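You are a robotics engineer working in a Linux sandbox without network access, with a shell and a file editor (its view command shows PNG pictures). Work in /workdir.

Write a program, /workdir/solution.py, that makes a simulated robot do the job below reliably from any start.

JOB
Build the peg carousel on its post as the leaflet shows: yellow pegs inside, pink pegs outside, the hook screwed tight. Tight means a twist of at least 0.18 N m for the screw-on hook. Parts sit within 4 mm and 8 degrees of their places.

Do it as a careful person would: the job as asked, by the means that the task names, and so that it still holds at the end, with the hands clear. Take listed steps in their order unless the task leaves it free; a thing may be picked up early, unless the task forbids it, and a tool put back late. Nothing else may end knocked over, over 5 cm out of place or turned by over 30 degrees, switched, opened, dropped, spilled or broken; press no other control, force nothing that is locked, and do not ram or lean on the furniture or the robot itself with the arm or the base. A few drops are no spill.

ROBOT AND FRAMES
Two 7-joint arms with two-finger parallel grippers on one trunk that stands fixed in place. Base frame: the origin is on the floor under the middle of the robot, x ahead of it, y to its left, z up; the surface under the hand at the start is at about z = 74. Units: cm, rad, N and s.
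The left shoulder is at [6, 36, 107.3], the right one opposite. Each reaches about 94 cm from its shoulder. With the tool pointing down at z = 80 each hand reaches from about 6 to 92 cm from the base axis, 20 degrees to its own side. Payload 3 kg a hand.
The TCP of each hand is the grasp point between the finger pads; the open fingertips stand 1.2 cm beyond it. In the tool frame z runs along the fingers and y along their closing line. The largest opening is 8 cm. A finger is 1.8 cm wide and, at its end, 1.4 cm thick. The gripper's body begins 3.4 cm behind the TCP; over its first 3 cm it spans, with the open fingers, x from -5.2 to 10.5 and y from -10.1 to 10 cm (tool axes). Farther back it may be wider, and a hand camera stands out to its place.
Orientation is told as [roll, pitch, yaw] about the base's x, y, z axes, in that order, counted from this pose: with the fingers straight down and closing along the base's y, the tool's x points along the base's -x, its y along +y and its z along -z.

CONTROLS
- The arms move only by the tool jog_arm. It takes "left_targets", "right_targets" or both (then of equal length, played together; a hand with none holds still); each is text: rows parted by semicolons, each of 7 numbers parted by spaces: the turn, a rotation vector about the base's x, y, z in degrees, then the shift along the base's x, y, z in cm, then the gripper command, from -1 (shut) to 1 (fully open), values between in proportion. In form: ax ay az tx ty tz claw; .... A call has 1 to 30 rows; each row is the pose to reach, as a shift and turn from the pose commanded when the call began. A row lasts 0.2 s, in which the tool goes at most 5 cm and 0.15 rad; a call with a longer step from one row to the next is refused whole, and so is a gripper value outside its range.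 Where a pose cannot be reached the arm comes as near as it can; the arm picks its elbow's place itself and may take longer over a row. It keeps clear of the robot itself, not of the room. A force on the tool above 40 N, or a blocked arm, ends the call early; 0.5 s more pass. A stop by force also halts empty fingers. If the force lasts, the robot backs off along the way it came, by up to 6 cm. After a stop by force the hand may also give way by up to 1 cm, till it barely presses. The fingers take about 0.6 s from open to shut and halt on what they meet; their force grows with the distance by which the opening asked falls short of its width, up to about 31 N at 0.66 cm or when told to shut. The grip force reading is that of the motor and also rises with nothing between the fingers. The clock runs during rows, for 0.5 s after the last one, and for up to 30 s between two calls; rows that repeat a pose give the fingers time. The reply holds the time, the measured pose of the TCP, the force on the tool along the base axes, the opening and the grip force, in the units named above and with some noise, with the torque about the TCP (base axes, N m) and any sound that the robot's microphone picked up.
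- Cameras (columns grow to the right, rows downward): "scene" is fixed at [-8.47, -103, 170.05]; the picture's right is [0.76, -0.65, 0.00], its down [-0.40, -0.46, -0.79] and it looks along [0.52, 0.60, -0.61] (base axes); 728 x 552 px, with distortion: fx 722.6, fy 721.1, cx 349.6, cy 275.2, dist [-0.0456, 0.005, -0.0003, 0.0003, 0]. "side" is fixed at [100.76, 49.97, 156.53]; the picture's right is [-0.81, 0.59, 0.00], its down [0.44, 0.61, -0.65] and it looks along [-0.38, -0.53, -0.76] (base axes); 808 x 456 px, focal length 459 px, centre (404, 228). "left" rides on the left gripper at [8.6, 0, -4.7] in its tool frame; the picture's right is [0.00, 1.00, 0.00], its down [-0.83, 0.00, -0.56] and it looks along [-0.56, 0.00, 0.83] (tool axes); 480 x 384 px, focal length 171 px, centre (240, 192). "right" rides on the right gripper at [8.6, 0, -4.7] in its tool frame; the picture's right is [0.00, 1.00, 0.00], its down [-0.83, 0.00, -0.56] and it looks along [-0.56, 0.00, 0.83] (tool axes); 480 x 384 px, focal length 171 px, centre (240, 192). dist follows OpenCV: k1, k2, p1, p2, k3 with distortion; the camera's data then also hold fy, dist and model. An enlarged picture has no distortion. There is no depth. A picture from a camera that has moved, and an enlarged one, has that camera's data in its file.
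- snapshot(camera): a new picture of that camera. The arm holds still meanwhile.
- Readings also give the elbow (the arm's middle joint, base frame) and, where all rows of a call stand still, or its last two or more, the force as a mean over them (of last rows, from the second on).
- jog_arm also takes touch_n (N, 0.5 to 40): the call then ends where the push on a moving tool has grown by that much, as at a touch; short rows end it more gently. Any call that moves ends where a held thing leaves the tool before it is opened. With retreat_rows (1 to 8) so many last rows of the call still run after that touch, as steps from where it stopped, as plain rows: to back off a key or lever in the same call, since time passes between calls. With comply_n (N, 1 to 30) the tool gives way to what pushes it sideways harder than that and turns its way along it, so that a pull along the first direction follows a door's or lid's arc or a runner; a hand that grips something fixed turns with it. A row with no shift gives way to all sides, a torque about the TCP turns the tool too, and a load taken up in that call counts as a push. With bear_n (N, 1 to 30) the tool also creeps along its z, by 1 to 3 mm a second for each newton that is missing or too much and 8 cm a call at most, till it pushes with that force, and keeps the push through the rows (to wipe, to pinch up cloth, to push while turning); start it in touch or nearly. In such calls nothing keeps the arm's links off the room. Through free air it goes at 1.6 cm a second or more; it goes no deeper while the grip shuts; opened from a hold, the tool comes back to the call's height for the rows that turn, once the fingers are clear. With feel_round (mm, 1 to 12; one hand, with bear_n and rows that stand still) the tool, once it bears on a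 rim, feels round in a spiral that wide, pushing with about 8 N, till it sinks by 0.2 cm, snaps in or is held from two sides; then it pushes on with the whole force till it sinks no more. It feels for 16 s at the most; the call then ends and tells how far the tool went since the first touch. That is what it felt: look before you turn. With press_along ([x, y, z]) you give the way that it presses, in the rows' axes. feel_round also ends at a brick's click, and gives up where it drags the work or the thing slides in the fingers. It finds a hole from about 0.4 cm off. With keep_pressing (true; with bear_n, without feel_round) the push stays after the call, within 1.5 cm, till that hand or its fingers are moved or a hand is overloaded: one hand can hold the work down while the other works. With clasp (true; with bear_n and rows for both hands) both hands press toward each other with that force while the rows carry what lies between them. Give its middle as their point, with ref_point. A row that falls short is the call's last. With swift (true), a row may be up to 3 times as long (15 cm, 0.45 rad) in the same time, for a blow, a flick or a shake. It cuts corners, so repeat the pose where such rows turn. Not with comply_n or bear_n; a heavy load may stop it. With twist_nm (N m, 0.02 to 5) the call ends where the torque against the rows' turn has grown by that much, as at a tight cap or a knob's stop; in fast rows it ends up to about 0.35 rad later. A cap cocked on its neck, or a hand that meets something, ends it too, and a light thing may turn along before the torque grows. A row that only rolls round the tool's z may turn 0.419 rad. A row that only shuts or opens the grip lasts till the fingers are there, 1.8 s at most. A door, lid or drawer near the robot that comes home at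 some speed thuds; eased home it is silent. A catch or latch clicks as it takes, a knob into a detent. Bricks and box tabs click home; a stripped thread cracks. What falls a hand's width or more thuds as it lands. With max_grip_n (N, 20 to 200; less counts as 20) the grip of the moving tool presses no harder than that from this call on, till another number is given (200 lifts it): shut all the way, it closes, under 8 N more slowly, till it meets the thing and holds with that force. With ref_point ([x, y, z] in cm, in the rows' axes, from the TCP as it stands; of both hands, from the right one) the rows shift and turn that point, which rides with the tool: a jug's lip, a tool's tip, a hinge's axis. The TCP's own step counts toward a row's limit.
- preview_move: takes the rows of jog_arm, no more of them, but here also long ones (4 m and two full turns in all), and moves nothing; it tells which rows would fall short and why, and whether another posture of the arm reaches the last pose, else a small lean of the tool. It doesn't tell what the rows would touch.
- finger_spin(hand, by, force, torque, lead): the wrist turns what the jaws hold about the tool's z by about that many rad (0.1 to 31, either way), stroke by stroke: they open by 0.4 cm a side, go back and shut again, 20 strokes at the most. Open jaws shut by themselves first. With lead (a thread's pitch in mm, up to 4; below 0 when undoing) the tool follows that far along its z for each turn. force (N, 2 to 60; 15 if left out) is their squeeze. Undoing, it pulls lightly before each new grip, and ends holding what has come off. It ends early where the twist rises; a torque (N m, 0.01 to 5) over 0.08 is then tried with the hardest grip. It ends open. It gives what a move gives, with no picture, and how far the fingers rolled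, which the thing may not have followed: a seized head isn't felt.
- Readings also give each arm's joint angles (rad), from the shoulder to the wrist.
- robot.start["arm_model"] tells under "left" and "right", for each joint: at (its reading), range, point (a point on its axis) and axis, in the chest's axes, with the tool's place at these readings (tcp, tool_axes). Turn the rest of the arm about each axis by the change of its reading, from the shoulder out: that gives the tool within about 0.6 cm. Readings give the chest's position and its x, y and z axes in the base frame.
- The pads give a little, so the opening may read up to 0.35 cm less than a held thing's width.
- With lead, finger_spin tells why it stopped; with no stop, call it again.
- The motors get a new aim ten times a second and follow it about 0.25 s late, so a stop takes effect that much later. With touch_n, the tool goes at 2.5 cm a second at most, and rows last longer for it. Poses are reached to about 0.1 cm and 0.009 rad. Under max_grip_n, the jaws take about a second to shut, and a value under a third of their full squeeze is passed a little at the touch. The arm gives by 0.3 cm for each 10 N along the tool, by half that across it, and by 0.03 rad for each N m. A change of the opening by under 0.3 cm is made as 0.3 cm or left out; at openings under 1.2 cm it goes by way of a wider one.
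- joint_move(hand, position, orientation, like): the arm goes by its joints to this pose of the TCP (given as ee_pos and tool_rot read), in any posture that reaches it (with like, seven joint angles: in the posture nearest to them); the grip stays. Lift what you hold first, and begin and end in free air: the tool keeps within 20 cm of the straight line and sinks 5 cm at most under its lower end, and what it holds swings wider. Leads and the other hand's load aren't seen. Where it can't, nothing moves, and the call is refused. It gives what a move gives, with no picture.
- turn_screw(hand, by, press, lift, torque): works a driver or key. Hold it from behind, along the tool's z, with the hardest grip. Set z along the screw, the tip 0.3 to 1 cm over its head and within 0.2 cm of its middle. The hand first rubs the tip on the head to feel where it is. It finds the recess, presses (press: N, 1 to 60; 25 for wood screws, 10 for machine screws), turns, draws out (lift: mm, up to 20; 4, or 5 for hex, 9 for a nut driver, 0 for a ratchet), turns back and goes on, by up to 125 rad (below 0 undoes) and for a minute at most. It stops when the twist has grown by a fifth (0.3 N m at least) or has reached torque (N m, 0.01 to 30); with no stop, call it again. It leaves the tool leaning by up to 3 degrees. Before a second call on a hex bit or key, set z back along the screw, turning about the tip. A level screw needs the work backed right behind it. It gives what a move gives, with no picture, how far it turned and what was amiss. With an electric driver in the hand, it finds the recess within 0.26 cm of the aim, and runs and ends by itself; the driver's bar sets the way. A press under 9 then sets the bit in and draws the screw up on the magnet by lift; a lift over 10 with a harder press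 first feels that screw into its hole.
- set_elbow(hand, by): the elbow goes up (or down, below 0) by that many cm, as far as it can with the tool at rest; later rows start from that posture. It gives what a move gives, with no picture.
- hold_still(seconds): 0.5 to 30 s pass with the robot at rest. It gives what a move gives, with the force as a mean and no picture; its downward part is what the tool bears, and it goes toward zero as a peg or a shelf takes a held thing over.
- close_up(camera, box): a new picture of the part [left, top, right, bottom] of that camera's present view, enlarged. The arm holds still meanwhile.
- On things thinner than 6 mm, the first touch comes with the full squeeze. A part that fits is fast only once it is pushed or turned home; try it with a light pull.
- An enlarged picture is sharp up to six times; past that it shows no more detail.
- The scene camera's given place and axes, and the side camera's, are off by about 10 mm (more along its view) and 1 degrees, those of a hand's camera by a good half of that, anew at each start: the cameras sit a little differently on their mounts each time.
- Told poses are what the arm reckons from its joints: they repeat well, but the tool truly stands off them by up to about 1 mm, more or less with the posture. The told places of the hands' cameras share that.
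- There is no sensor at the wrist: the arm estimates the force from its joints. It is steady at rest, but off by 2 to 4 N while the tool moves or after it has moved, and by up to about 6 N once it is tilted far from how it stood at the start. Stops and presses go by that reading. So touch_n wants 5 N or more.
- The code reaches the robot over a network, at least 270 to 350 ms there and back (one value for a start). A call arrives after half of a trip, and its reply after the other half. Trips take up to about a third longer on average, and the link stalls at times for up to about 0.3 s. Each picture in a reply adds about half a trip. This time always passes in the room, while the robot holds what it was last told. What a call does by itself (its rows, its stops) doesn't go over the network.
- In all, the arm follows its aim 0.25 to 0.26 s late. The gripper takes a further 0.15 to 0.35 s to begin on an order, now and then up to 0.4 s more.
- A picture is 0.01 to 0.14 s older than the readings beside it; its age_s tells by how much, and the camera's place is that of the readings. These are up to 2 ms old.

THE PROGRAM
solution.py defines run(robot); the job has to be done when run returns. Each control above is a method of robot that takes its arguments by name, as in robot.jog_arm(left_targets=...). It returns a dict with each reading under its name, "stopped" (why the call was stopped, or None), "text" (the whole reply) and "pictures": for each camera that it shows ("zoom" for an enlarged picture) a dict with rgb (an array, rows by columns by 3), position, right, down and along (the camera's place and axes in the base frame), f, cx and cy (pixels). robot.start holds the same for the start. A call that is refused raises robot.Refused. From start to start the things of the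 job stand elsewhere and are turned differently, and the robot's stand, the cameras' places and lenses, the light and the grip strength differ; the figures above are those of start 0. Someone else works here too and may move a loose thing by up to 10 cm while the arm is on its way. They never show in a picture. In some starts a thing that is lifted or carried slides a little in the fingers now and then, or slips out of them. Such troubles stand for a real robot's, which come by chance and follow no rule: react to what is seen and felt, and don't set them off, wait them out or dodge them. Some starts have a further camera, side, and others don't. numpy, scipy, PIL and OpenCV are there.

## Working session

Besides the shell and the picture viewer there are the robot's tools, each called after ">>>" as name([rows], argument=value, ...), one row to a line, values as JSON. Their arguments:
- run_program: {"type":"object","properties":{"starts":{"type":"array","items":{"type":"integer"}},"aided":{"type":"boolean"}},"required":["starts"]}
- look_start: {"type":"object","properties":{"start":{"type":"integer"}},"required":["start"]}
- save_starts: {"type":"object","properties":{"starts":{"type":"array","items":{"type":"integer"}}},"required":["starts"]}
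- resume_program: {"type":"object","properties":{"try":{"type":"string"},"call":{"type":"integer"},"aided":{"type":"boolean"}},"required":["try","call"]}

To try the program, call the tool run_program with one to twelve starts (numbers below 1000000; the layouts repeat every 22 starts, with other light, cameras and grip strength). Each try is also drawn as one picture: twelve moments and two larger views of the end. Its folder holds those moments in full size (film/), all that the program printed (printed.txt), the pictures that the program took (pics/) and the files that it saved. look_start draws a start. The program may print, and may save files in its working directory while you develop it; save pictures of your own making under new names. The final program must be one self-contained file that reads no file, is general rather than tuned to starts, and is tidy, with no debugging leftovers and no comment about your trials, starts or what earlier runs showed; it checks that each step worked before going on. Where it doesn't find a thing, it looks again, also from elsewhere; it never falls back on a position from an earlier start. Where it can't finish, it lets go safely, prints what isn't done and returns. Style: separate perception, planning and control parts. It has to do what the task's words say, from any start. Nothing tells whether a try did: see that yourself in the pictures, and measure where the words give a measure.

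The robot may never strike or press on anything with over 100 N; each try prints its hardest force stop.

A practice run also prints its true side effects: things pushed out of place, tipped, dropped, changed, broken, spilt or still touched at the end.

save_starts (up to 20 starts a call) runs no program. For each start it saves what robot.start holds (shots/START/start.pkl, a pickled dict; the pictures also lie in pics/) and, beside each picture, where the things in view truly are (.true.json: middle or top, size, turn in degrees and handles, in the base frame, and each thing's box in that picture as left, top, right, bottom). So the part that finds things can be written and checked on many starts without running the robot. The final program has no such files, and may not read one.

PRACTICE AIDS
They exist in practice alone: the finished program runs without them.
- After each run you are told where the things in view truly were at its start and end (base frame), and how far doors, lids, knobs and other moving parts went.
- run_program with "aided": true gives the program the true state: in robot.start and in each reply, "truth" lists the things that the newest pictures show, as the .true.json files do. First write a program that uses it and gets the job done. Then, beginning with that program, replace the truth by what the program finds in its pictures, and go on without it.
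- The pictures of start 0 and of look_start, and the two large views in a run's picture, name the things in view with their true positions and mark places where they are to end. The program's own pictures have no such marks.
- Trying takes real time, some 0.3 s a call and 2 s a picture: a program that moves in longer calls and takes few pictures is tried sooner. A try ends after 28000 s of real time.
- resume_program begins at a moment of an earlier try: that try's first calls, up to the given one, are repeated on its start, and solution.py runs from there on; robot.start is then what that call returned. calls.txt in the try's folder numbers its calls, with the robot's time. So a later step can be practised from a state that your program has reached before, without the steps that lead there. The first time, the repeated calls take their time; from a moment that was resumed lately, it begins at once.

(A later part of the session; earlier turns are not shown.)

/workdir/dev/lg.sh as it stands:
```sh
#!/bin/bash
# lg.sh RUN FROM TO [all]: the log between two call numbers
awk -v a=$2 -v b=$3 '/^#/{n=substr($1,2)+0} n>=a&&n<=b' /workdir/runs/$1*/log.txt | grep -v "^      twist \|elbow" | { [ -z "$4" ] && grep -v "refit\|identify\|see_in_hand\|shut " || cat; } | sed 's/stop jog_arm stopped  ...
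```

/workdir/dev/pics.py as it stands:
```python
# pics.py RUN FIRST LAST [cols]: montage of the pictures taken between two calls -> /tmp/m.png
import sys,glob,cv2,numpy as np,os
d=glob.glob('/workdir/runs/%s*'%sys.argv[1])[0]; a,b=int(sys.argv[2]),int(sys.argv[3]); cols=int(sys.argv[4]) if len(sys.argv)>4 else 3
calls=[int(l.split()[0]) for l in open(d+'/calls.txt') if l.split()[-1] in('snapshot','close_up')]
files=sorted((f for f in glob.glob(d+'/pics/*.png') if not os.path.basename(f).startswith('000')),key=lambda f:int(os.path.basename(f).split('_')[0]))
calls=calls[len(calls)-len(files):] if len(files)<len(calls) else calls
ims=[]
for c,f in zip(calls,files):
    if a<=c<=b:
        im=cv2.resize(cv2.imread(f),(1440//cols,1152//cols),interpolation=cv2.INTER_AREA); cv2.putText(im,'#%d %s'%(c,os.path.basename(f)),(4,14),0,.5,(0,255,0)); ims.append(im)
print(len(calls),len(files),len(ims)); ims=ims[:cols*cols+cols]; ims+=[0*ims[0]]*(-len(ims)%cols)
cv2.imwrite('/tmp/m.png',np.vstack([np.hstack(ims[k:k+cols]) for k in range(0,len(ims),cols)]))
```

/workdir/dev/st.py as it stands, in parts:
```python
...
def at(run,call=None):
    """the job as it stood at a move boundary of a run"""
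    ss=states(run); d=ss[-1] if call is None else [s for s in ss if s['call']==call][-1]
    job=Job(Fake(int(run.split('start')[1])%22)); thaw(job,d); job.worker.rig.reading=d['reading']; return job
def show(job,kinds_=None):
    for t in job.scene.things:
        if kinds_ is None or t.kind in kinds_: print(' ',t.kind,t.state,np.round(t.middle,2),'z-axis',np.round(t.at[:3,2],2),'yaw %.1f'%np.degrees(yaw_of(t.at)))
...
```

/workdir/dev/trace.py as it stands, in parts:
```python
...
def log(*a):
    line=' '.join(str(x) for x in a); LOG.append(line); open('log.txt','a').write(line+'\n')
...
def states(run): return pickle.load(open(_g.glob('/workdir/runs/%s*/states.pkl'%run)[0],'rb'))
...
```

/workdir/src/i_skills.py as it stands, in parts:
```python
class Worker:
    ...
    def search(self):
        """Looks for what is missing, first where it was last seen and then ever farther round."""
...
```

```bash
cd /workdir; cat > /tmp/a.py <<'E'
exec(open('/workdir/dev/st.py').read())
ss=states('040_start118')
prev=None
for d in ss:
    pegs=[(k[0],np.round(at[:3,3],0).tolist(),st) for k,at,st in d['things'] if k=='pink peg']
    s=' '.join('%s(%.0f,%.0f)'%(st[0],p[0],p[1]) for k,p,st in pegs)
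    if s!=prev: print(d['call'],round(d['reading']['t']),s)
    prev=s
print(ss[-1]['table'])
E
python /tmp/a.py; cat runs/040_start118/printed.txt | tail -20
```

```text
0 0 
34 65 l(69,6) l(54,4) l(69,27) l(76,-13) l(49,-5) l(76,22)
148 295 l(69,6) l(54,4) l(69,27) h(76,-13) l(49,-5) l(76,22)
157 311 l(69,6) l(54,4) l(69,27) l(55,-60) l(49,-5) l(76,22)
216 453 l(69,6) l(54,4) l(69,27) l(55,-60) h(62,-11) l(76,22)
231 480 l(69,6) l(54,4) l(69,27) l(55,-60) h(70,3) l(76,22)
245 516 l(69,6) l(54,4) l(69,27) l(55,-60) h(86,-8) l(76,22)
248 521 l(69,6) l(54,4) l(69,27) l(55,-60) h(77,-15) l(76,22)
259 546 l(69,6) l(54,4) l(69,27) l(55,-60) h(85,0) l(76,22)
262 550 l(69,6) l(54,4) l(69,27) l(55,-60) h(75,-2) l(76,22)
273 576 l(54,4) l(69,27) l(55,-60) h(74,4) l(76,22)
276 579 l(54,4) l(69,27) l(55,-60) h(64,4) l(76,22) l(58,2)
290 608 l(54,4) l(69,27) l(55,-60) h(70,11) l(76,22) l(58,2)
301 629 l(54,4) l(69,27) l(55,-60) l(63,33) l(76,22) l(58,2)
333 695 l(54,4) l(69,27) l(55,-60) l(63,33) l(76,22) h(58,2)
342 710 l(54,4) l(69,27) l(55,-60) l(63,33) l(76,22) l(62,40)
357 748 h(60,4) l(69,27) l(55,-60) l(63,33) l(76,22) l(62,40)
372 773 h(69,14) l(69,27) l(55,-60) l(63,33) l(76,22) l(62,40)
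387 808 h(88,14) l(69,27) l(55,-60) l(63,33) l(76,22) l(62,40)
391 812 h(76,7) l(69,27) l(55,-60) l(63,33) l(76,22) l(62,40)
402 833 h(86,11) l(69,27) l(55,-60) l(63,33) l(76,22) l(62,40)
405 839 h(76,7) l(69,27) l(55,-60) l(63,33) l(76,22) l(62,40)
416 860 h(86,12) l(69,27) l(55,-60) l(63,33) l(76,22) l(62,40)
419 866 h(75,7) l(69,27) l(55,-60) l(63,33) l(76,22) l(62,40)
430 887 h(83,3) l(69,27) l(55,-60) l(63,33) l(76,22) l(62,40)
433 892 h(76,7) l(69,27) l(55,-60) l(63,33) l(76,22) l(62,40)
444 911 h(85,11) l(69,27) l(55,-60) l(63,33) l(76,22) l(62,40)
447 914 h(76,7) l(69,27) l(55,-60) l(63,33) l(76,22) l(62,40)
458 933 h(82,2) l(69,27) l(55,-60) l(63,33) l(76,22) l(62,40)
461 938 h(76,7) l(69,27) l(55,-60) l(63,33) l(76,22) l(62,40)
472 958 h(84,17) l(69,27) l(55,-60) l(63,33) l(76,22) l(62,40)
475 961 h(76,7) l(69,27) l(55,-60) l(63,33) l(76,22) l(62,40)
486 984 h(79,5) l(69,27) l(55,-60) l(63,33) l(76,22) l(62,40)
489 988 h(76,7) l(69,27) l(55,-60) l(63,33) l(76,22) l(62,40)
501 1013 h(86,6) l(69,27) l(55,-60) l(63,33) l(76,22) l(62,40)
504 1019 l(69,27) l(55,-60) l(63,33) l(76,22) l(62,40)
513 1052 l(69,27) l(55,-60) l(63,33) l(62,40) l(90,23) l(75,29)
670 1371 l(69,27) l(63,33) l(62,40) l(90,23) l(75,29)
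1055 2163 l(69,27) l(63,33) l(62,40) l(90,23) h(75,29)
1064 2184 l(69,27) l(63,33) l(62,40) l(90,23) l(75,35)
1131 2309 l(69,27) l(63,33) l(62,40) l(89,23) l(75,35)
1177 2424 l(69,27) l(63,33) l(62,40) l(91,24) l(75,35)
1498 3182 l(69,27) l(63,33) l(62,40) l(75,35)
1549 3301 l(69,27) l(63,33) l(62,40) l(75,35) l(77,35)
(array([ 46., -83.]), array([117.,  54.]))
Trying again: the arm isn't in the right hand.
Trying again: the pink peg isn't in the left hand.
Trying again: the arm isn't in the right hand.
Trying again: the yellow peg isn't in the left hand.
Trying again: the yellow peg can't be made out in the right hand.
Trying again: the yellow peg isn't in the left hand.
Trying again: no yellow peg can be gripped.
Trying again: no yellow peg can be gripped.
Trying again: the yellow peg can't be gripped as planned.
Trying again: no yellow peg can be gripped.
Trying again: no yellow peg can be gripped.
Trying again: no yellow peg can be gripped.
Trying again: no yellow peg can be gripped.
Trying again: no yellow peg can be gripped.
Trying again: no yellow peg can be gripped.
Trying again: no yellow peg can be gripped.
Trying again: no yellow peg can be gripped.
Trying again: no yellow peg can be gripped.
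undone ['1 x yellow peg to mount', '6 x pink peg to mount'] real 3678 s
```

```bash
cd /workdir; dev/lg.sh 040_start118 400 700 | head -80
```

```text
#402 t833 search
#405 t839 push left yellow peg [85.5 8.07 74.84] from [85.6 11.96 81.17] by [ -7.79 -18.85 0. ] tilt13 cost3.73
#405 t839 look_again yellow peg [85.5 8.07 74.84] ['left']
 #415 row 4 (left hand): touch ([85.3, 11.2, 81.2], [-1.0, 0.0, 0.0])
#416 t860 search
#419 t866 push left yellow peg [85.5 8.09 74.84] from [82.83 3.39 80.83] by [-0. 3.73 0. ] tilt23 cost3.86
#419 t866 look_again yellow peg [85.5 8.09 74.84] ['left']
#430 t887 search
#433 t892 push left yellow peg [86.28 8.46 74.84] from [85.02 10.6 80.92] by [ -5.56 -13.45 0. ] tilt23 cost3.45
#433 t892 look_again yellow peg [86.28 8.46 74.84] ['left']
 #443 row 9 (left hand): touch ([83.9, 7.3, 81.0], [-2.0, -3.0, 2.0])
#444 t911 search
#447 t914 push left yellow peg [84.34 7.04 74.84] from [81.81 1.8 80.89] by [-0. 3.73 0. ] tilt23 cost4.30
#447 t914 look_again yellow peg [84.34 7.04 74.84] ['left']
#458 t933 search
#461 t938 push left yellow peg [84.37 10.22 74.83] from [84.48 17.36 80.96] by [ 0. -3.73 0. ] tilt23 cost6.69
#461 t938 look_again yellow peg [84.37 10.22 74.83] ['left']
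#472 t958 search
#475 t961 push left yellow peg [84.55 7.73 74.84] from [79.12 4.78 79.62] by [3.65 1.51 0. ] tilt40 cost4.74
#475 t961 look_again yellow peg [84.55 7.73 74.84] ['left']
#486 t984 search
#489 t988 push left yellow peg [87.68 8.72 74.84] from [85.99 5.96 81.1 ] by [-0.02 19.73 0. ] tilt23 cost3.84
#489 t988 look_again yellow peg [87.68 8.72 74.84] ['left']
 #500 row 1 (left hand): the held thing left the tool; ([86.0, 21.0, 81.1], [-2.0, -1.0, -1.0])
#501 t1013 search
 !! the pink peg isn't in the left hand
#504 t1019 search
#513 t1052 pick right hub site(0, 0, 6.6) [54.66 11.48 81.28] tilt0 open3.4 cost0.04
#525 t1088 mount on post [ 68. -15.18 89.82] tilt1 cost0.02
#536 t1103 pick right arm site(4, 0, 0.6) [ 74.54 -40.12 75.35] tilt0 open4.5 cost0.08
#544 t1117 mount on hub [68.14 -7.58 86.83] tilt0 cost0.14
#556 t1136 pick right arm site(4, 0, 0.6) [ 53.07 -50.29 75.35] tilt0 open4.5 cost0.04
#564 t1153 mount on hub [ 74.36 -11.35 86.88] tilt0 cost0.07
#576 t1170 pick right arm site(4, 0, 0.6) [ 68.46 -63.72 75.52] tilt15 open4.5 cost0.17
#584 t1185 mount on hub [ 74.45 -18.59 87.09] tilt14 cost0.31
#596 t1202 pick right arm site(4, 0, 0.6) [ 58.06 -67.66 75.35] tilt0 open4.5 cost0.14
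#604 t1216 mount on hub [ 61.79 -11.13 86.76] tilt2 cost0.17
#617 t1240 pick right arm site(4, 0, 0.6) [ 62.98 -72.57 75.35] tilt0 open4.5 cost0.13
#626 t1259 mount on hub [ 61.62 -18.6 87.05] tilt1 cost0.31
 #628 row 8 (right hand): the held thing left the tool; ([62.8, -61.0, 83.8], [-1.0, -0.0, 0.0])
 sound thud
 !! the arm isn't in the right hand
#630 t1266 search
#670 t1371 pick right arm site(5.5, 0, 0.6) [ 64.32 -63.46 75.52] tilt15 open4.5 cost0.36
#680 t1392 mount on hub [ 68.02 -23.98 87.26] tilt14 cost0.38
#692 t1409 pick right arm site(7.5, 0, 0.6) [ 56.04 -37.66 75.35] tilt0 open4.5 cost0.33
#700 t1423 mount on hub [ 58.53 -20.49 87.02] tilt1 cost0.63
```

```bash
cd /workdir; python dev/pics.py 040_start118 617 640 4; sed -n 615,634p runs/040_start118/calls.txt | cut -c1-100; grep -n "#62[0-9]\|#63[0-9]" runs/040_start118/log.txt | cut -c1-200
```

```text
494 494 6
615 1238.7 s jog_arm
616 1239.8 s jog_arm
617 1240.1 s close_up
618 1241.6 s preview_move
619 1248.5 s jog_arm
620 1251.7 s jog_arm
621 1252.0 s close_up
622 1253.6 s jog_arm
623 1255.8 s jog_arm
624 1257.5 s jog_arm
625 1259.0 s jog_arm
626 1259.4 s close_up
627 1260.2 s preview_move
628 1262.6 s jog_arm
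629 1264.5 s hold_still
630 1266.1 s jog_arm
631 1267.2 s preview_move
632 1271.7 s jog_arm
633 1272.1 s snapshot
634 1274.1 s preview_move
193:      #621 identify arm True agree 0.99 at [ 62.18 -74.15  75.44] axis [-0. -0.  1.] moved [ 0.06 -0.06  0.08]
195:#626 t1259 r1093 mount on hub [ 61.62 -18.6   87.05] tilt1 cost0.31
196:      #628 stop jog_arm stopped in row 8 (right hand): the held thing left the tool; the commanded pose is now the measured one ([62.8, -61.0, 83.8], [-1.0, -0.0, 0.0])
199:#630 t1266 r1097 search
200:      #633 refit pink peg agree 0.00 moved [0. 0. 0.] tilt 0.0 turn 0.0
```

View /tmp/m.png

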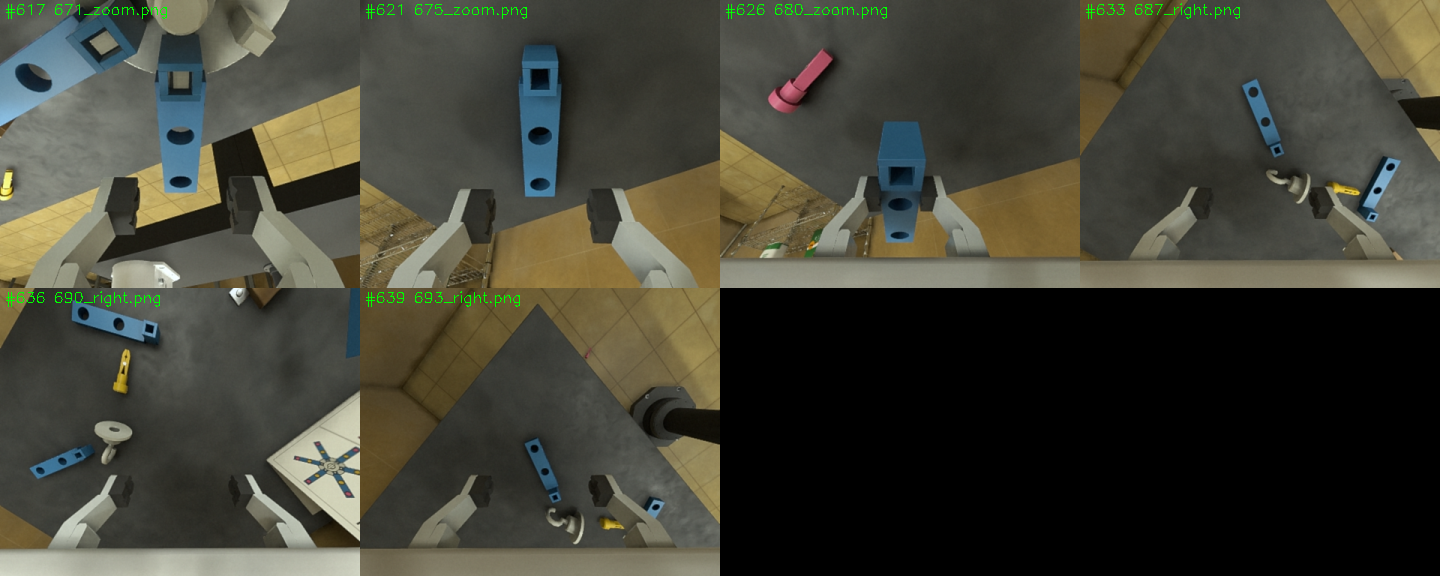

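```bash
cd /workdir; dev/lg.sh 040_start118 30 402 | grep -v "look_again\|search" | head -70; cat > /tmp/a.py <<'E'
exec(open('/workdir/dev/st.py').read())
job=at('040_start118',34); show(job)
E
python /tmp/a.py
```

```text
#34 t65 pick right yellow peg site(0, 0, -0.6) [79. -8.93 75.79] tilt0 open4.0 cost0.19
#42 t106 put_down right yellow peg site(0, 0, -0.6) [ 63.9 -43.9 75.93] tilt2 open3.6 cost0.42
#51 t121 pick right arm site(4, 0, 0.6) [ 55.99 -20.15 75.35] tilt0 open4.5 cost0.04
 #58 row 4 (right hand): the held thing left the tool; ([60.6, -20.2, 82.0], [1.0, -1.0, -2.0])
 !! the arm isn't in the right hand
#63 t140 pick right arm site(4, 0, 0.6) [ 59.48 -21.79 75.35] tilt0 open4.5 cost0.04
#71 t152 put_down right arm site(4, 0, 0.6) [ 57.97 -67.49 75.42] tilt0 open4.1 cost0.05
#80 t166 pick right arm site(4, 0, 0.6) [60.95 -4.37 75.35] tilt0 open4.5 cost0.03
#88 t181 put_down right arm site(4, 0, 0.6) [ 74.46 -40.06 75.37] tilt0 open4.1 cost0.23
 #93 row 2 (right hand): touch ([74.6, -40.0, 75.7], [0.0, -2.0, 1.0])
#98 t198 pick left yellow peg site(0, 0, -0.6) [69.45 -4.41 75.68] tilt0 open4.0 cost0.14
#109 t224 put_down left yellow peg site(0, 0, -0.6) [72.32 34.83 75.79] tilt1 open3.6 cost0.12
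#118 t238 pick right arm site(4, 0, 0.6) [ 63.18 -34.3 75.35] tilt0 open3.8 cost0.07
#129 t262 put_down right arm site(4, 0, 0.6) [ 63.04 -72.51 75.36] tilt0 open4.1 cost0.05
#139 t279 pick right pink peg site(0, 0, -0.6) [ 75.54 -12.79 75.89] tilt15 open3.3 cost0.59
#148 t295 put_down right pink peg site(0, 0, -0.6) [ 55.09 -59.04 77.5 ] tilt9 open3.6 cost0.14
#157 t311 pick right yellow peg site(0, 0, -3.45) [74.31 -0.37 75.49] tilt0 open8.0 cost0.83
#165 t329 put_down right yellow peg site(0, 0, -3.45) [54.89 25.96 75.56] tilt2 open8.0 cost0.81
#174 t343 pick right arm site(0, 0, 2.1) [ 86.99 -35.59 76.9 ] tilt15 open3.8 cost0.87
#182 t359 put_down right arm site(0, 0, 2.1) [ 62.47 -33.94 76.91] tilt15 open3.4 cost0.65
#208 t420 pick left pink peg site(0, 0, -4.3) [45.3 -4.54 75.35] tilt0 open2.9 cost0.44
#216 t453 hand_over to right [0. 0. 0.05] [67.52 6.31 93.27]
#231 t480 push right arm [ 85.92 -12.78 75.42] from [85.65 -7.98 80.8 ] by [ -7.94 -19.21 0. ] tilt23 cost1.63
#248 t521 push right yellow peg [88.82 7.01 74.87] from [85.21 0.03 79.82] by [-0. 3.73 0. ] tilt40 cost4.47
#262 t550 push right pink peg [71.7 3.75 74.95] from [73.63 3.8 81.3 ] by [-12.98 -5.39 0. ] tilt6 cost1.10
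#276 t579 hand_over to left [-0. -0.76 -3.01] [67.46 6.66 92.46]
#290 t608 put_down left pink peg site(0, 0, -3.1) [60.39 33.41 75.66] tilt16 open3.0 cost0.10
#301 t629 pick right arm site(4, 0, 0.6) [ 81.24 -12.57 75.52] tilt15 open4.5 cost0.39
#313 t655 put_down right arm site(4, 0, 0.6) [ 68.51 -63.6 75.56] tilt15 open4.1 cost0.56
#322 t671 pick left pink peg site(0, 0, -2.75) [59.35 -0.81 75.68] tilt15 open3.4 cost0.17
#333 t695 put_down left pink peg site(0, 0, -2.75) [64.35 38.85 75.79] tilt17 open3.0 cost0.35
#346 t717 pick right pink peg site(0, 0, -3.1) [53.13 0.99 75.6 ] tilt15 open3.4 cost0.35
#357 t748 hand_over to left [0. 0. 0.05] [67.28 9.43 87.64]
#372 t773 push left yellow peg [88.72 10.25 74.89] from [87.75 14.12 80.99] by [ -7.81 -18.9 0. ] tilt23 cost2.66
 #386 row 17 (left hand): touch ([85.0, 7.3, 81.0], [2.0, -2.0, 0.0])
#391 t812 push left yellow peg [85.77 8.17 74.84] from [85.54 11.27 81.17] by [ -5.52 -13.36 0. ] tilt13 cost3.26
 #401 row 6 (left hand): touch ([85.0, 9.8, 81.2], [-2.0, -0.0, -1.0])
  rack loose [73.56 14.96 77.24] z-axis [-0. -0.  1.] yaw 0.0
  post loose [ 68.03 -15.09  79.38] z-axis [ 0. -0.  1.] yaw -179.9
  leaflet loose [101.6  -13.16  87.19] z-axis [0. 0. 1.] yaw -1.7
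  hub loose [54.69 11.49 77.71] z-axis [-0.01 -0.    1.  ] yaw 21.2
  arm loose [ 53.78 -48.71  75.4 ] z-axis [ 0.02 -0.01  1.  ] yaw 66.6
  arm loose [ 54.46 -20.97  75.38] z-axis [ 0. -0.  1.] yaw -151.7
  arm loose [60.31 -5.99 75.3 ] z-axis [0.01 0.   1.  ] yaw -111.6
  arm loose [ 85.94 -12.78  75.31] z-axis [-0.03  0.    1.  ] yaw -86.2
  arm loose [ 61.89 -33.14  75.4 ] z-axis [0.01 0.01 1.  ] yaw 138.6
  arm loose [ 87.01 -41.33  75.42] z-axis [-0.03 -0.    1.  ] yaw -90.0
  hook loose [ 69.59 -52.87  76.44] z-axis [ 0.37 -0.91 -0.17] yaw -61.3
  yellow peg loose [76.17 -8.96 74.86] z-axis [0.99 0.01 0.12] yaw -91.0
  yellow peg loose [74.31 -0.37 74.89] z-axis [-1.   -0.02  0.08] yaw -136.2
  yellow peg loose [62.5  25.24 74.91] z-axis [-0.61  0.78  0.09] yaw 35.8
  yellow peg loose [88.92  7.   74.79] z-axis [ 0.08 -0.99  0.12] yaw -174.7
  yellow peg loose [68.3  -1.82 74.81] z-axis [ 0.4  -0.91  0.1 ] yaw -154.5
  yellow peg loose [79.67 28.46 74.89] z-axis [ 0.99 -0.12  0.07] yaw -94.0
  pink peg loose [71.72  3.71 74.85] z-axis [-0.83  0.55  0.08] yaw -155.5
  pink peg loose [53.08  0.65 74.8 ] z-axis [0.15 0.98 0.12] yaw -7.9
  pink peg loose [72.34 26.77 74.83] z-axis [-0.99  0.04  0.12] yaw 87.0
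  pink peg loose [ 73.49 -10.82  74.87] z-axis [ 0.72 -0.69  0.09] yaw -107.5
  pink peg loose [46.13 -4.69 74.77] z-axis [ 0.97 -0.17  0.15] yaw -101.2
  pink peg loose [76.05 25.32 74.85] z-axis [ 0.09 -0.99  0.12] yaw -173.0
```

```bash
cd /workdir; python dev/pics.py 040_start118 372 510 6
```

```text
494 494 38
```

View /tmp/m.png

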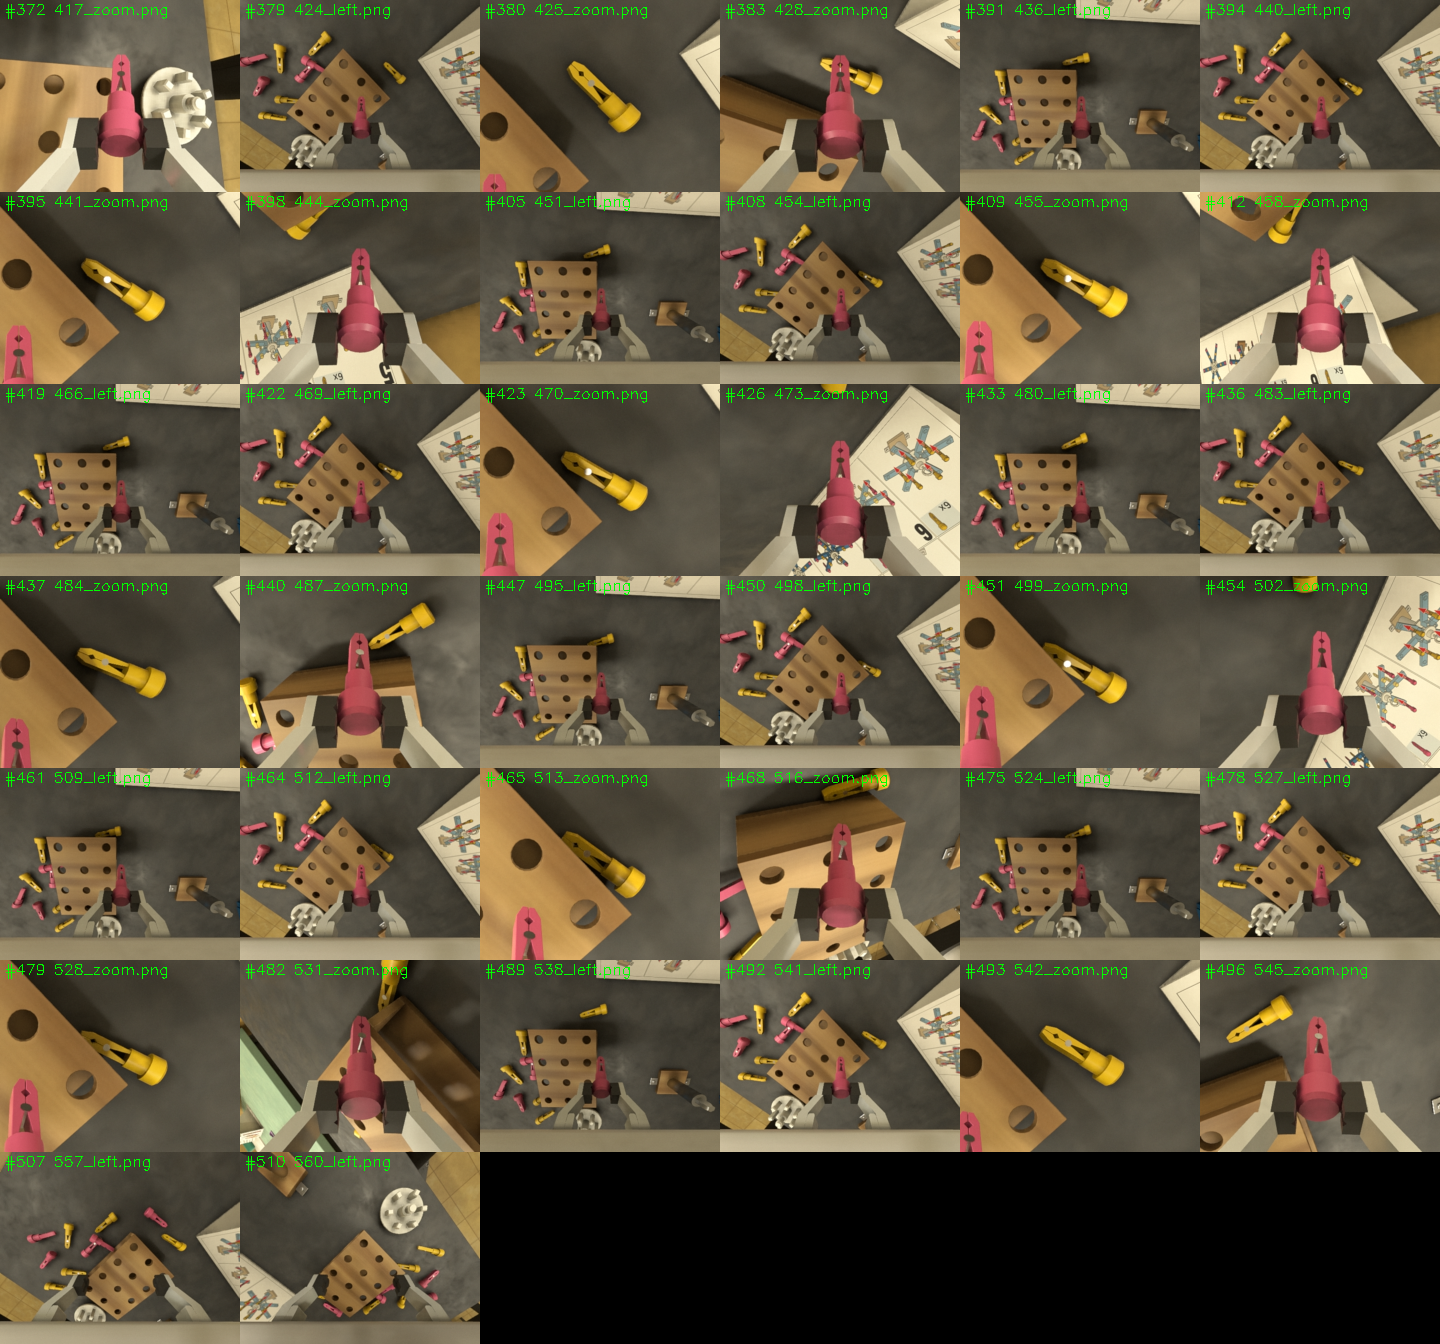

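```bash
cd /workdir; cat src/f_room.py | sed -n 1,185p
```

```text
# ======================================================================================================================
# Planning, part 2: the free room, routes through it, and places to look from
# ======================================================================================================================

PARKED = {"left": downward((20, 66, 112), 0.6), "right": downward((20, -66, 112), -0.6)}
STATIONS = [{"left": downward((55, 20, 112), 0, 0.25), "right": downward((55, -34, 112), 0, 0.25)},
            {"left": downward((50, 24, 114), -0.8, 0.3), "right": downward((50, -30, 114), 0.8, 0.3)},
            {"left": downward((64, 12, 113), 0.5, 0.3), "right": downward((64, -40, 113), -0.5, 0.3)}]


class Room:
    """What a hand has to keep clear of: the table, the wall behind it, some things, and points on the other arm."""

    def __init__(self, things, wall, arm):
        self.things, self.wall, self.arm = things, wall, arm

    @cached_property
    def fine(self):
        return np.vstack([self.arm, *(thing.skin() for thing in self.things)])

    @cached_property
    def rough(self):
        return np.vstack([self.arm, *(apply(thing.at, thing.shape.rough_skin) for thing in self.things)])

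    @cached_property
    def tree(self):
        return cKDTree(self.rough)

    @cached_property
    def fine_tree(self):
        return cKDTree(self.fine)

    def walls(self, tools, corners):
        """How near these corners, riding with each tool pose, come to the table or the wall."""
        ahead = (tools[:, 0, :3] @ corners.T).max(1) + tools[:, 0, 3]
        return np.minimum(lowest(tools, corners) - TABLE, self.wall - ahead)

    def for_body(self, tools, fine=True):
        points = self.fine if fine else self.rough
        return np.minimum(body_clearance(tools, points), self.walls(tools, GRIPPER_BODY.corners))

    def for_load(self, tools, load, fine=False):
        """The clearance of points that ride with the tool."""
        points = np.einsum("nij,mj->nmi", tools[:, :3, :3], load) + tools[:, None, :3, 3]
        free = (self.fine_tree if fine else self.tree).query(points, distance_upper_bound=1 if fine else 5)[0]
        return np.minimum(free.min(1), self.walls(tools, load))

    def for_arm(self, chain, postures):
        middles, radii = chain.balls(postures)
        free = np.minimum(self.tree.query(middles, distance_upper_bound=20)[0], self.wall - middles[..., 0])
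        return (np.minimum(free, middles[..., 2] - TABLE) - radii).min(1)

    def for_travel(self, tools, opening, load):
        parts = [self.for_body(tools, False), finger_clearance(tools, opening, self.rough),
                 tools[:, 2, 3] - fingertip_depth(tools, opening) - TABLE]
        return np.minimum.reduce(parts + ([] if load is None else [self.for_load(tools, load)]))


@dataclass
class Route:
    """Tool poses with their postures. Where it isn't `plain`, the arm can't be left to pick the postures itself."""
    path: np.ndarray
    postures: np.ndarray
    plain: bool


class Router:
    """Finds ways through a room for one hand, with its jaws at some opening and with the points of its load.
    They go across above a given height if they can."""

    def __init__(self, chain, room, opening, load, height):
        self.chain, self.room, self.opening, self.load, self.height = chain, room, opening, load, height

    def clearance(self, tools):
        return self.room.for_travel(np.array(tools), self.opening, self.load)

    def routes(self, start, posture, target):
        """Routes to the target: straight over the top, or else drawing back at either end."""
        final, cost = self.chain.best_postures(target, posture)
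        ends = [self.retreats(start, posture), self.retreats(target, final[0])] if np.isfinite(cost[0]) else [[], []]
        pairs = sorted(itertools.product(*ends), key=lambda pair: len(pair[0][0]) + len(pair[1][0]))
        for (out, out_postures), (back, back_postures) in pairs[:12]:
            crossings = self.over_the_top(out[-1], out_postures[-1], back[-1], back_postures[-1])
            for path, postures in itertools.islice(crossings, 2):
                path = np.concatenate([out[1:], path, back[-2::-1]])
                postures = np.concatenate([out_postures[1:], postures, back_postures[-2::-1]])
                yield Route(path, postures, self.is_plain(posture, path, postures))

    def is_plain(self, posture, path, postures):
        """Whether the arm, picking its own postures along the path, stays clear and ends much as planned."""
        own = self.chain.follow(posture, path)
        if own is None or np.abs(own[-1] - postures[-1]).max() >= 1.4:
            return False
        free, planned = (self.room.for_arm(self.chain, each).min() for each in (own, postures))
        return free > min(planned - 0.7, 2)

    def retreats(self, tool, posture):
        """Straight ways from a pose on which the room gets no tighter, the first of no length."""
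        homeward = unit((self.chain.points[0] - tool[:3, 3]) * (1, 1, 0))
        outward = Y * np.sign(self.chain.points[0, 1])
        found = [(tool[None], posture[None])]
        for shift in (-9 * tool[:3, 2], 14 * outward, 14 * homeward + 5 * Z, 22 * unit(outward - tool[:3, 2])):
            path = np.concatenate([[tool], steps_through([tool, shifted(tool, shift)], 2, 1)])
            postures, reached = self.chain.solve(path, [posture] * len(path))
            free = self.clearance(path), self.room.for_arm(self.chain, postures)
            if reached.all() and all(each.min() > min(each[0] - 0.2, 2) for each in free):
                found.append((path, postures))
        return found

    def over_the_top(self, start, posture, target, final):
        """Free ways that go up, across with the wrist turning evenly, and down; the lowest first."""
        chain, room = self.chain, self.room
        count = 2 + int(max(gap(start, target)[0] / 3, np.abs(final - posture).max() / 0.12))
        shares = np.linspace(0, 1, count)[:, None]
        between = posture + shares * (final - posture)
        arc = chain.forward(between)[2]
        arc[0], arc[-1] = start, target
        line = start[:3, 3] + shares * (target[:3, 3] - start[:3, 3])
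        at_ends = np.minimum(self.clearance([start, target]) - 0.25, 0.5)
        arm_at_ends = min(room.for_arm(chain, np.array([posture, final])).min() - 0.5, 2.5)
        floors = sorted(np.arange(line[:, 2].min(), 126, 3.5), key=lambda floor: max(self.height - floor, 0))
        for floor, places in itertools.product(floors, (line, arc[:, :3, 3])):
            across = arc.copy()
            across[:, :2, 3], across[:, 2, 3] = places[:, :2], np.maximum(line[:, 2], floor)
            up, down = steps_through([start, across[0]], 2, 1), steps_through([across[-1], target], 2, 1)
            wanted = np.concatenate([up, across[1:], down])
            postures, reached = chain.solve(wanted, np.vstack([[posture] * len(up), between[1:], [final] * len(down)]))
            path = np.where(reached[:, None, None], wanted, chain.forward(postures)[2])
            away = [np.linalg.norm(path[:, :2, 3] - end[:2, 3], axis=1)
                    + 10 * np.linalg.norm(rotation_errors(path[:, :3, :3], end[None, :3, :3]), axis=1)
                    for end in (start, target)]
            needed = np.minimum(2.2, (at_ends[:, None] + 0.3 * np.array(away)).min(0))
            if (np.abs(np.diff(postures, axis=0)).max() < 0.7 and room.for_arm(chain, postures).min() > arm_at_ends
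                    and (self.clearance(path) > needed).all()):
                yield path, postures


def milestones(postures):
    """Indices of some of the postures, near enough each other for the joints to go straight from one to the next."""
    travelled = np.r_[0, np.abs(np.diff(postures, axis=0)).max(1).cumsum()] // 0.5
    return [*np.flatnonzero(np.diff(travelled)), len(postures) - 1]


def clear_sight(eye, places, things):
    """Whether each place can be seen from the eye, past those of the things that stand tall."""
    clear = np.ones(len(places), bool)
    for thing in things:
        if thing.middle[2] > TABLE + 2.5:
            back = inverse(thing.at)
            clear &= ~thing.shape.hides(apply(back, eye), apply(back, places), -0.2, 0.97)
    return clear


def in_free_view(local):
    """Whether points, given in a hand camera's frame, lie in that part of its picture which the gripper leaves free."""
    x, y, z = np.moveaxis(local, -1, 0)
    return (np.abs(x) < 1.3 * z) & (y > -1.05 * z) & (y < 0.36 * z)


def detail(eye, places):
    """From 0 to 1, how well a hand camera makes out small things at these places."""
    offsets = eye - places
    return np.minimum(30 * offsets[:, 2] / (offsets ** 2).sum(1), 1) ** 2


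def made_out(view, places, things):
    """From 0 to 1, how well a picture has shown each place."""
    framed = in_free_view(apply(inverse(view.at), places))
    return detail(view.eye, places) * clear_sight(view.eye, places, things) * framed


def lookouts(table, things, places, weights):
    """Tool poses over the table, and how much of the weighted places the hand's camera would make out from each."""
    turns = np.array([downward((0, 0, 0), yaw, 0.35) for yaw in all_round(8)])
    cameras = turns @ CAMERA_MOUNT
    tools, gains = [], []
    for eye in (table.places(9, 0) + Z * (TABLE + np.array([24, 35]))[:, None, None]).reshape(-1, 3):
        worth = weights * detail(eye, places)
        if worth.sum() > 0.03 * weights.sum():
            framed = in_free_view((places - eye) @ cameras[:, :3, :3])
            gains += list(framed @ (worth * clear_sight(eye, places, things)))
            tools += [shifted(tool, eye - camera[:3, 3]) for tool, camera in zip(turns, cameras)]
    return np.array(tools), np.array(gains)
```

```bash
cd /workdir; cat src/b_shapes.py; grep -h -A3 " push " runs/03[4-9]*/log.txt runs/04*/log.txt | grep -v "look_again\|identify\|refit\|see_in" | cut -c1-60 | head -0; for r in runs/03[4-9]* runs/04*; do n=$(grep -c " push " $r/log.txt 2>/dev/null); [ "$n" != 0 ] && echo $r $n; done
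```

```text
# ======================================================================================================================
# The things of the job, as measured. Each frame has its z up where the thing sits in the finished carousel.
# ======================================================================================================================

ARM_THICKNESS, ARM_WIDTH, ARM_END, ARM_SOCKET_TOP = 1.2, 2.7, 12.5, 2.8
ARM_HOLES = {"yellow": 5.3, "pink": 10.8}
HUB_DECK, HUB_PIN_RADIUS, HUB_PIN_TOP, HUB_SHOULDER, HUB_TOP = 2.9, 3.5, 5.6, 5.7, 7.4
PEG_LENGTH, PEG_HEAD, PEG_HEAD_RADIUS, PEG_SHANK_END = 6.9, 1.3, 1.1, 2.9
HOOK_RING_MIDDLE, HOOK_RING_RADIUS, HOOK_WIRE, HOOK_CAUGHT, HOOK_PITCH = 5.4, 1.7, 0.42, 6.5, 0.25
POST_PLATE, POST_SHOULDER, SPIGOT_LENGTH = 1.0, 8.6, 2.15
POST_TOP = POST_SHOULDER + SPIGOT_LENGTH
RACK_HALF, RACK_TOP, RACK_PITCH, PEG_IN_RACK = (9.5, 7.0), 6.45, 5.0, 1.4
RACK_HOLES = [(i * RACK_PITCH, j * RACK_PITCH, RACK_TOP) for i in (-1.5, -0.5, 0.5, 1.5) for j in (-1, 0, 1)]
LEAFLET_WIDTH, LEAFLET_HEIGHT, LEAFLET_LEAN = 42.0, 29.7, 0.47

ARM = Shape([box((1.025, ARM_END), (-ARM_WIDTH / 2, ARM_WIDTH / 2), (0, ARM_THICKNESS)),
             box((-1.025, 1.025), (-0.93, 0.93), (0, ARM_SOCKET_TOP))],
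            [rim(SQUARE * (0.625, 0.525), 0, 0, ARM_SOCKET_TOP),
             *(rim(polygon(20) * 0.88, x, 0, ARM_THICKNESS) for x in ARM_HOLES.values())])

HUB = Shape([lathe([(0, 1.85), (2.4, 1.85)]), lathe([(2.4, 5.1), (HUB_DECK, 5.1)], 48),
             lathe([(HUB_DECK, 1.2), (HUB_SHOULDER, 1.2)]), lathe([(HUB_SHOULDER, 0.8), (7.1, 0.8), (HUB_TOP, 0.6)]),
             *(Solid(SQUARE, [(HUB_DECK, 0.6, 0.5), (5.33, 0.6, 0.5), (HUB_PIN_TOP, 0.45, 0.35)],
                     turn(Z * k * np.pi / 3) @ pose((HUB_PIN_RADIUS, 0, 0))) for k in range(6))])

PEG = Shape([lathe([(-PEG_HEAD, PEG_HEAD_RADIUS), (-0.2, PEG_HEAD_RADIUS), (0, 0.88)]),
             lathe([(-PEG_SHANK_END, 0.78), (-PEG_HEAD, 0.78)]),
             Solid(SQUARE, [(-PEG_LENGTH, 0.3, 0.42), (-6.1, 0.59, 0.42), (-PEG_SHANK_END, 0.59, 0.42)])], rolls=True)


def hook_shape():
    bend = np.linspace(-1.39, 3.25, 11)
    path = [(0, 0, 2.4), (0, 0, 3.5),
            *((HOOK_RING_RADIUS * np.cos(a), 0, HOOK_RING_MIDDLE + HOOK_RING_RADIUS * np.sin(a)) for a in bend)]
    return Shape([lathe([(0, 2.9), (0.5, 2.9)], 40), lathe([(0.5, 1.5), (2.2, 1.5), (2.4, 1.3)])],
                 soft=[rod(a, b, HOOK_WIRE) for a, b in zip(path, path[1:])], rolls=True)


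HOOK = hook_shape()
PLATE = box((-4, 4), (-4, 4), (0, POST_PLATE))
COLUMN = [lathe([(POST_PLATE, 1.6), (POST_SHOULDER, 1.6)]),
          lathe([(POST_SHOULDER, 0.92), (POST_TOP - 0.28, 0.92), (POST_TOP, 0.7)], 6)]
TABS = [box((-1.2, 1.2), ys, (0, 0.22)) for ys in ((-6.2, -3.9), (3.9, 6.2))]
POST, POST_BUT_PLATE = Shape([PLATE, *TABS, *COLUMN]), Shape([*TABS, *COLUMN])


def rack_shape():
    (a, b), board, floor, wall = RACK_HALF, 0.7, 0.55, 0.8
    return Shape([box((-a, a), (-b, b), (RACK_TOP - board, RACK_TOP)), box((-a, a), (-b, b), (0, floor)),
                  box((-a, wall - a), (-b, b), (floor, RACK_TOP - board)),
                  box((a - wall, a), (-b, b), (floor, RACK_TOP - board))],
                 [rim(polygon(16) * 0.86, *hole) for hole in RACK_HOLES], 0.4)


RACK = rack_shape()
LEAFLET = Shape([box((0, 0.2), (-LEAFLET_WIDTH / 2, LEAFLET_WIDTH / 2), (0, LEAFLET_HEIGHT), turn(Y * LEAFLET_LEAN))],
                spacing=0.8)


@dataclass
class Fitting:
    """How parts of one kind go on their carrier: the places there, how far they slide on, the height over its place
    from which a part finds its own way, the turns in which it fits, and the hand's most lean."""
    carrier: str
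    places: list
    entry: float
    caught: float
    spins: np.ndarray
    lean: float


def peg_fitting(colour):
    place = pose((ARM_HOLES[colour], 0, ARM_THICKNESS + PEG_HEAD))
    return Fitting("arm", [place], PEG_LENGTH - PEG_HEAD, 0.9, all_round(24), 0.55)


FITTINGS = {
    "hub": Fitting("post", [pose(Z * POST_SHOULDER) @ turn(Z * np.pi / 6)], SPIGOT_LENGTH, 0.35, all_round(6), 0.85),
    "arm": Fitting("hub", [turn(Z * angle) @ pose((HUB_PIN_RADIUS, 0, HUB_DECK)) for angle in all_round(6)],
                   HUB_PIN_TOP - HUB_DECK, 1.7, np.zeros(1), 0.85),
    "hook": Fitting("hub", [pose(Z * HOOK_CAUGHT)], HUB_TOP - HOOK_CAUGHT, 0.35, all_round(24), 0.15),
    "yellow peg": peg_fitting("yellow"),
    "pink peg": peg_fitting("pink"),
}

# The gripper, in its tool frame.
FINGER_REACH, FINGER_HALF_WIDTH, MAX_OPENING = 1.2, 0.9, 8.0
CAMERA_MOUNT = pose((8.6, 0, -4.7), frame((-0.56, 0, 0.83), Y))
PALM_SOLIDS = [Solid(SQUARE, [(-12.4, 3.2, 10.3), (-9.0, 3.2, 10.3), (-3.4, 1.9, 10.2)]),
               box((-5.25, -2.0), (-1.6, 1.6), (-8.1, -4.45)),
               lathe([(-25.0, 4.7), (-10.6, 4.7)], 10),
               box((-3.8, 3.8), (-9.7, 9.7), (-15.6, -11.0))]
CAMERA_SOLIDS = [box((-1.45, 1.45), (-1.45, 1.45), (-3.0, -0.3), CAMERA_MOUNT),
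                 rod((3, 0, -9.3), (8.5, 0, -7.2), 0.7, 6)]


def finger_solid(opening, side):
    outline = np.array([(1, 0), (1, 1), (-1, 1), (-1, 0)])
    levels = [(-3.4, 1.08, 2.56), (-2.15, 1.05, 2.56), (FINGER_REACH, FINGER_HALF_WIDTH, 1.42)]
    return Solid(outline, levels, turn(Z * np.pi * (side < 0)) @ pose((0, opening / 2, 0)))


FINGER = Shape([finger_solid(0, 1)])
GRIPPER_BODY = Shape(PALM_SOLIDS + CAMERA_SOLIDS, spacing=0.7)


@lru_cache(None)
def _gripper_shape(opening, with_camera):
    fingers = [finger_solid(opening, side) for side in (1, -1)]
    return Shape(fingers + PALM_SOLIDS + (CAMERA_SOLIDS if with_camera else []), spacing=0.6)


def gripper_shape(opening, with_camera=True):
    return _gripper_shape(round(float(opening), 1), with_camera)
runs/034_start27 2
runs/034_start28 1
runs/034_start33 1
runs/034_start35 1
runs/034_start36 2
runs/034_start37 3
runs/035_start40 1
runs/035_start41 1
runs/035_start45 3
runs/035_start49 3
runs/036_start47 1
runs/036_start52 11
runs/036_start57 5
runs/036_start59 2
runs/036_start86 5
runs/037_start100 3
runs/037_start102 2
runs/037_start104 3
runs/037_start106 1
runs/037_start108 6
runs/037_start79 1
runs/037_start81 2
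runs/038_start106 1
runs/039_start111 14
runs/039_start112 1
runs/039_start113 1
runs/039_start114 1
runs/039_start115 2
runs/039_start128 3
runs/040_start116 1
runs/040_start117 2
runs/040_start118 20
runs/040_start119 1
runs/040_start120 1
runs/040_start121 1
runs/040_start122 2
```

```bash
cd /workdir; cat > /tmp/a.py <<'E'
import glob,re,numpy as np
num=r'[-\d.]+'
for f in sorted(glob.glob('runs/03[4-9]*/log.txt')+glob.glob('runs/04*/log.txt')):
    L=open(f).read().split('\n')
    for i,l in enumerate(L):
        m=re.match(r'#(\d+) t\d+ r\d+ push (\w+) ([a-z ]+) \[(.*?)\] from \[(.*?)\] by \[(.*?)\] tilt(\d+) cost(.*)',l)
        if not m: continue
        p,s,b=[np.array(m.group(k).split(),float) for k in(4,5,6)]
        stops=[]
        for l2 in L[i+1:]:
            if l2.startswith('#') and 'look_again' not in l2: break
            if ' stop ' in l2:
                mm=re.search(r'\(\[(.*?)\], \[(.*?)\]\)',l2)
                q=np.array(mm.group(1).split(','),float)
                stops.append(('slip' if 'left the tool' in l2 else 'touch')+' after %.1f dz %.1f F[%s]'%(np.linalg.norm((q-s)[:2]),q[2]-s[2],mm.group(2).replace('.0','')))
        if stops: print(f.split('/')[1][:12],'#'+m.group(1),m.group(2)[0],m.group(3),p[:2].round(0),'z%.0f len %.1f'%(s[2],np.linalg.norm(b)),'tilt',m.group(7),*stops)
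E
python /tmp/a.py
```

```text
035_start49 #229 r pink peg [49.  1.] z81 len 20.3 tilt 6 touch after 0.9 dz -0.0 F[-0, 1, 2]
036_start52 #373 l yellow peg [87. 11.] z81 len 20.7 tilt 23 touch after 7.2 dz 0.3 F[4, -0, 0]
036_start52 #392 l yellow peg [85.  7.] z81 len 14.4 tilt 13 touch after 4.6 dz 0.1 F[4, 0, 0]
036_start52 #420 l yellow peg [86.  7.] z81 len 14.4 tilt 13 touch after 4.9 dz 0.0 F[2, -0, -0]
036_start52 #434 l yellow peg [84.  6.] z81 len 20.4 tilt 13 touch after 1.1 dz -0.1 F[4, -1, 0]
036_start57 #238 r yellow peg [61.  5.] z81 len 8.7 tilt 13 slip after 6.6 dz 9.0 F[-0, 0, 2]
036_start57 #498 r arm [60. -5.] z80 len 13.7 tilt 34 touch after 0.1 dz 0.1 F[-2, -0, -0]
036_start57 #556 r arm [59. -5.] z78 len 19.7 tilt 57 touch after 6.0 dz 0.0 F[-2, -2, 0]
036_start86 #811 l yellow peg [37. 46.] z75 len 14.0 tilt 13 touch after 0.5 dz 0.1 F[-0, 1, 1]
036_start86 #838 l yellow peg [37. 46.] z76 len 14.0 tilt 23 touch after 0.1 dz -0.1 F[-1, 0, -1]
036_start86 #851 l yellow peg [37. 46.] z75 len 14.0 tilt 13 touch after 0.7 dz 0.1 F[-1, 0, -2]
037_start104 #204 l yellow peg [55. -7.] z80 len 19.8 tilt 23 touch after 2.5 dz -0.3 F[-1, 0, 0]
037_start108 #1105 r pink peg [48.  0.] z79 len 19.7 tilt 49 slip after 12.2 dz 11.0 F[-4, 0, -1]
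038_start106 #909 l yellow peg [79. 36.] z75 len 4.0 tilt 13 touch after 0.9 dz 0.1 F[-3, 0, 5]
039_start111 #286 r arm [89. -6.] z80 len 8.9 tilt 40 slip after 14.6 dz 11.5 F[-3, 0, 1]
039_start111 #337 r arm [89. -6.] z79 len 8.9 tilt 40 slip after 15.0 dz 12.2 F[-3, -0, 2]
039_start111 #391 r arm [89. -6.] z80 len 8.9 tilt 40 slip after 8.7 dz 7.0 F[-2, 0, 3]
039_start111 #468 l yellow peg [91. 15.] z80 len 19.8 tilt 32 touch after 7.5 dz 0.0 F[5, -1, 0]
039_start111 #491 l yellow peg [86. 11.] z81 len 14.1 tilt 23 slip after 10.9 dz 10.1 F[0, 0, 0]
039_start111 #1505 l pink peg [63. 27.] z81 len 9.2 tilt 13 slip after 20.3 dz 16.5 F[1, -0, -0]
039_start111 #1528 r pink peg [63. 27.] z80 len 9.2 tilt 32 touch after 0.0 dz 2.6 F[-2, -2, 3]
039_start115 #264 r pink peg [49.  1.] z81 len 20.4 tilt 0 touch after 0.5 dz 0.1 F[0, 0, 1]
040_start118 #372 l yellow peg [89. 10.] z81 len 20.5 tilt 23 touch after 7.4 dz 0.0 F[2, -2, 0]
040_start118 #391 l yellow peg [86.  8.] z81 len 14.5 tilt 13 touch after 1.6 dz 0.0 F[-2, -0, -1]
040_start118 #405 l yellow peg [86.  8.] z81 len 20.4 tilt 13 touch after 0.8 dz 0.0 F[-1, 0, 0]
040_start118 #433 l yellow peg [86.  8.] z81 len 14.6 tilt 23 touch after 3.5 dz 0.1 F[-2, -3, 2]
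040_start118 #489 l yellow peg [88.  9.] z81 len 19.7 tilt 23 slip after 15.0 dz 0.0 F[-2, -1, -1]
```

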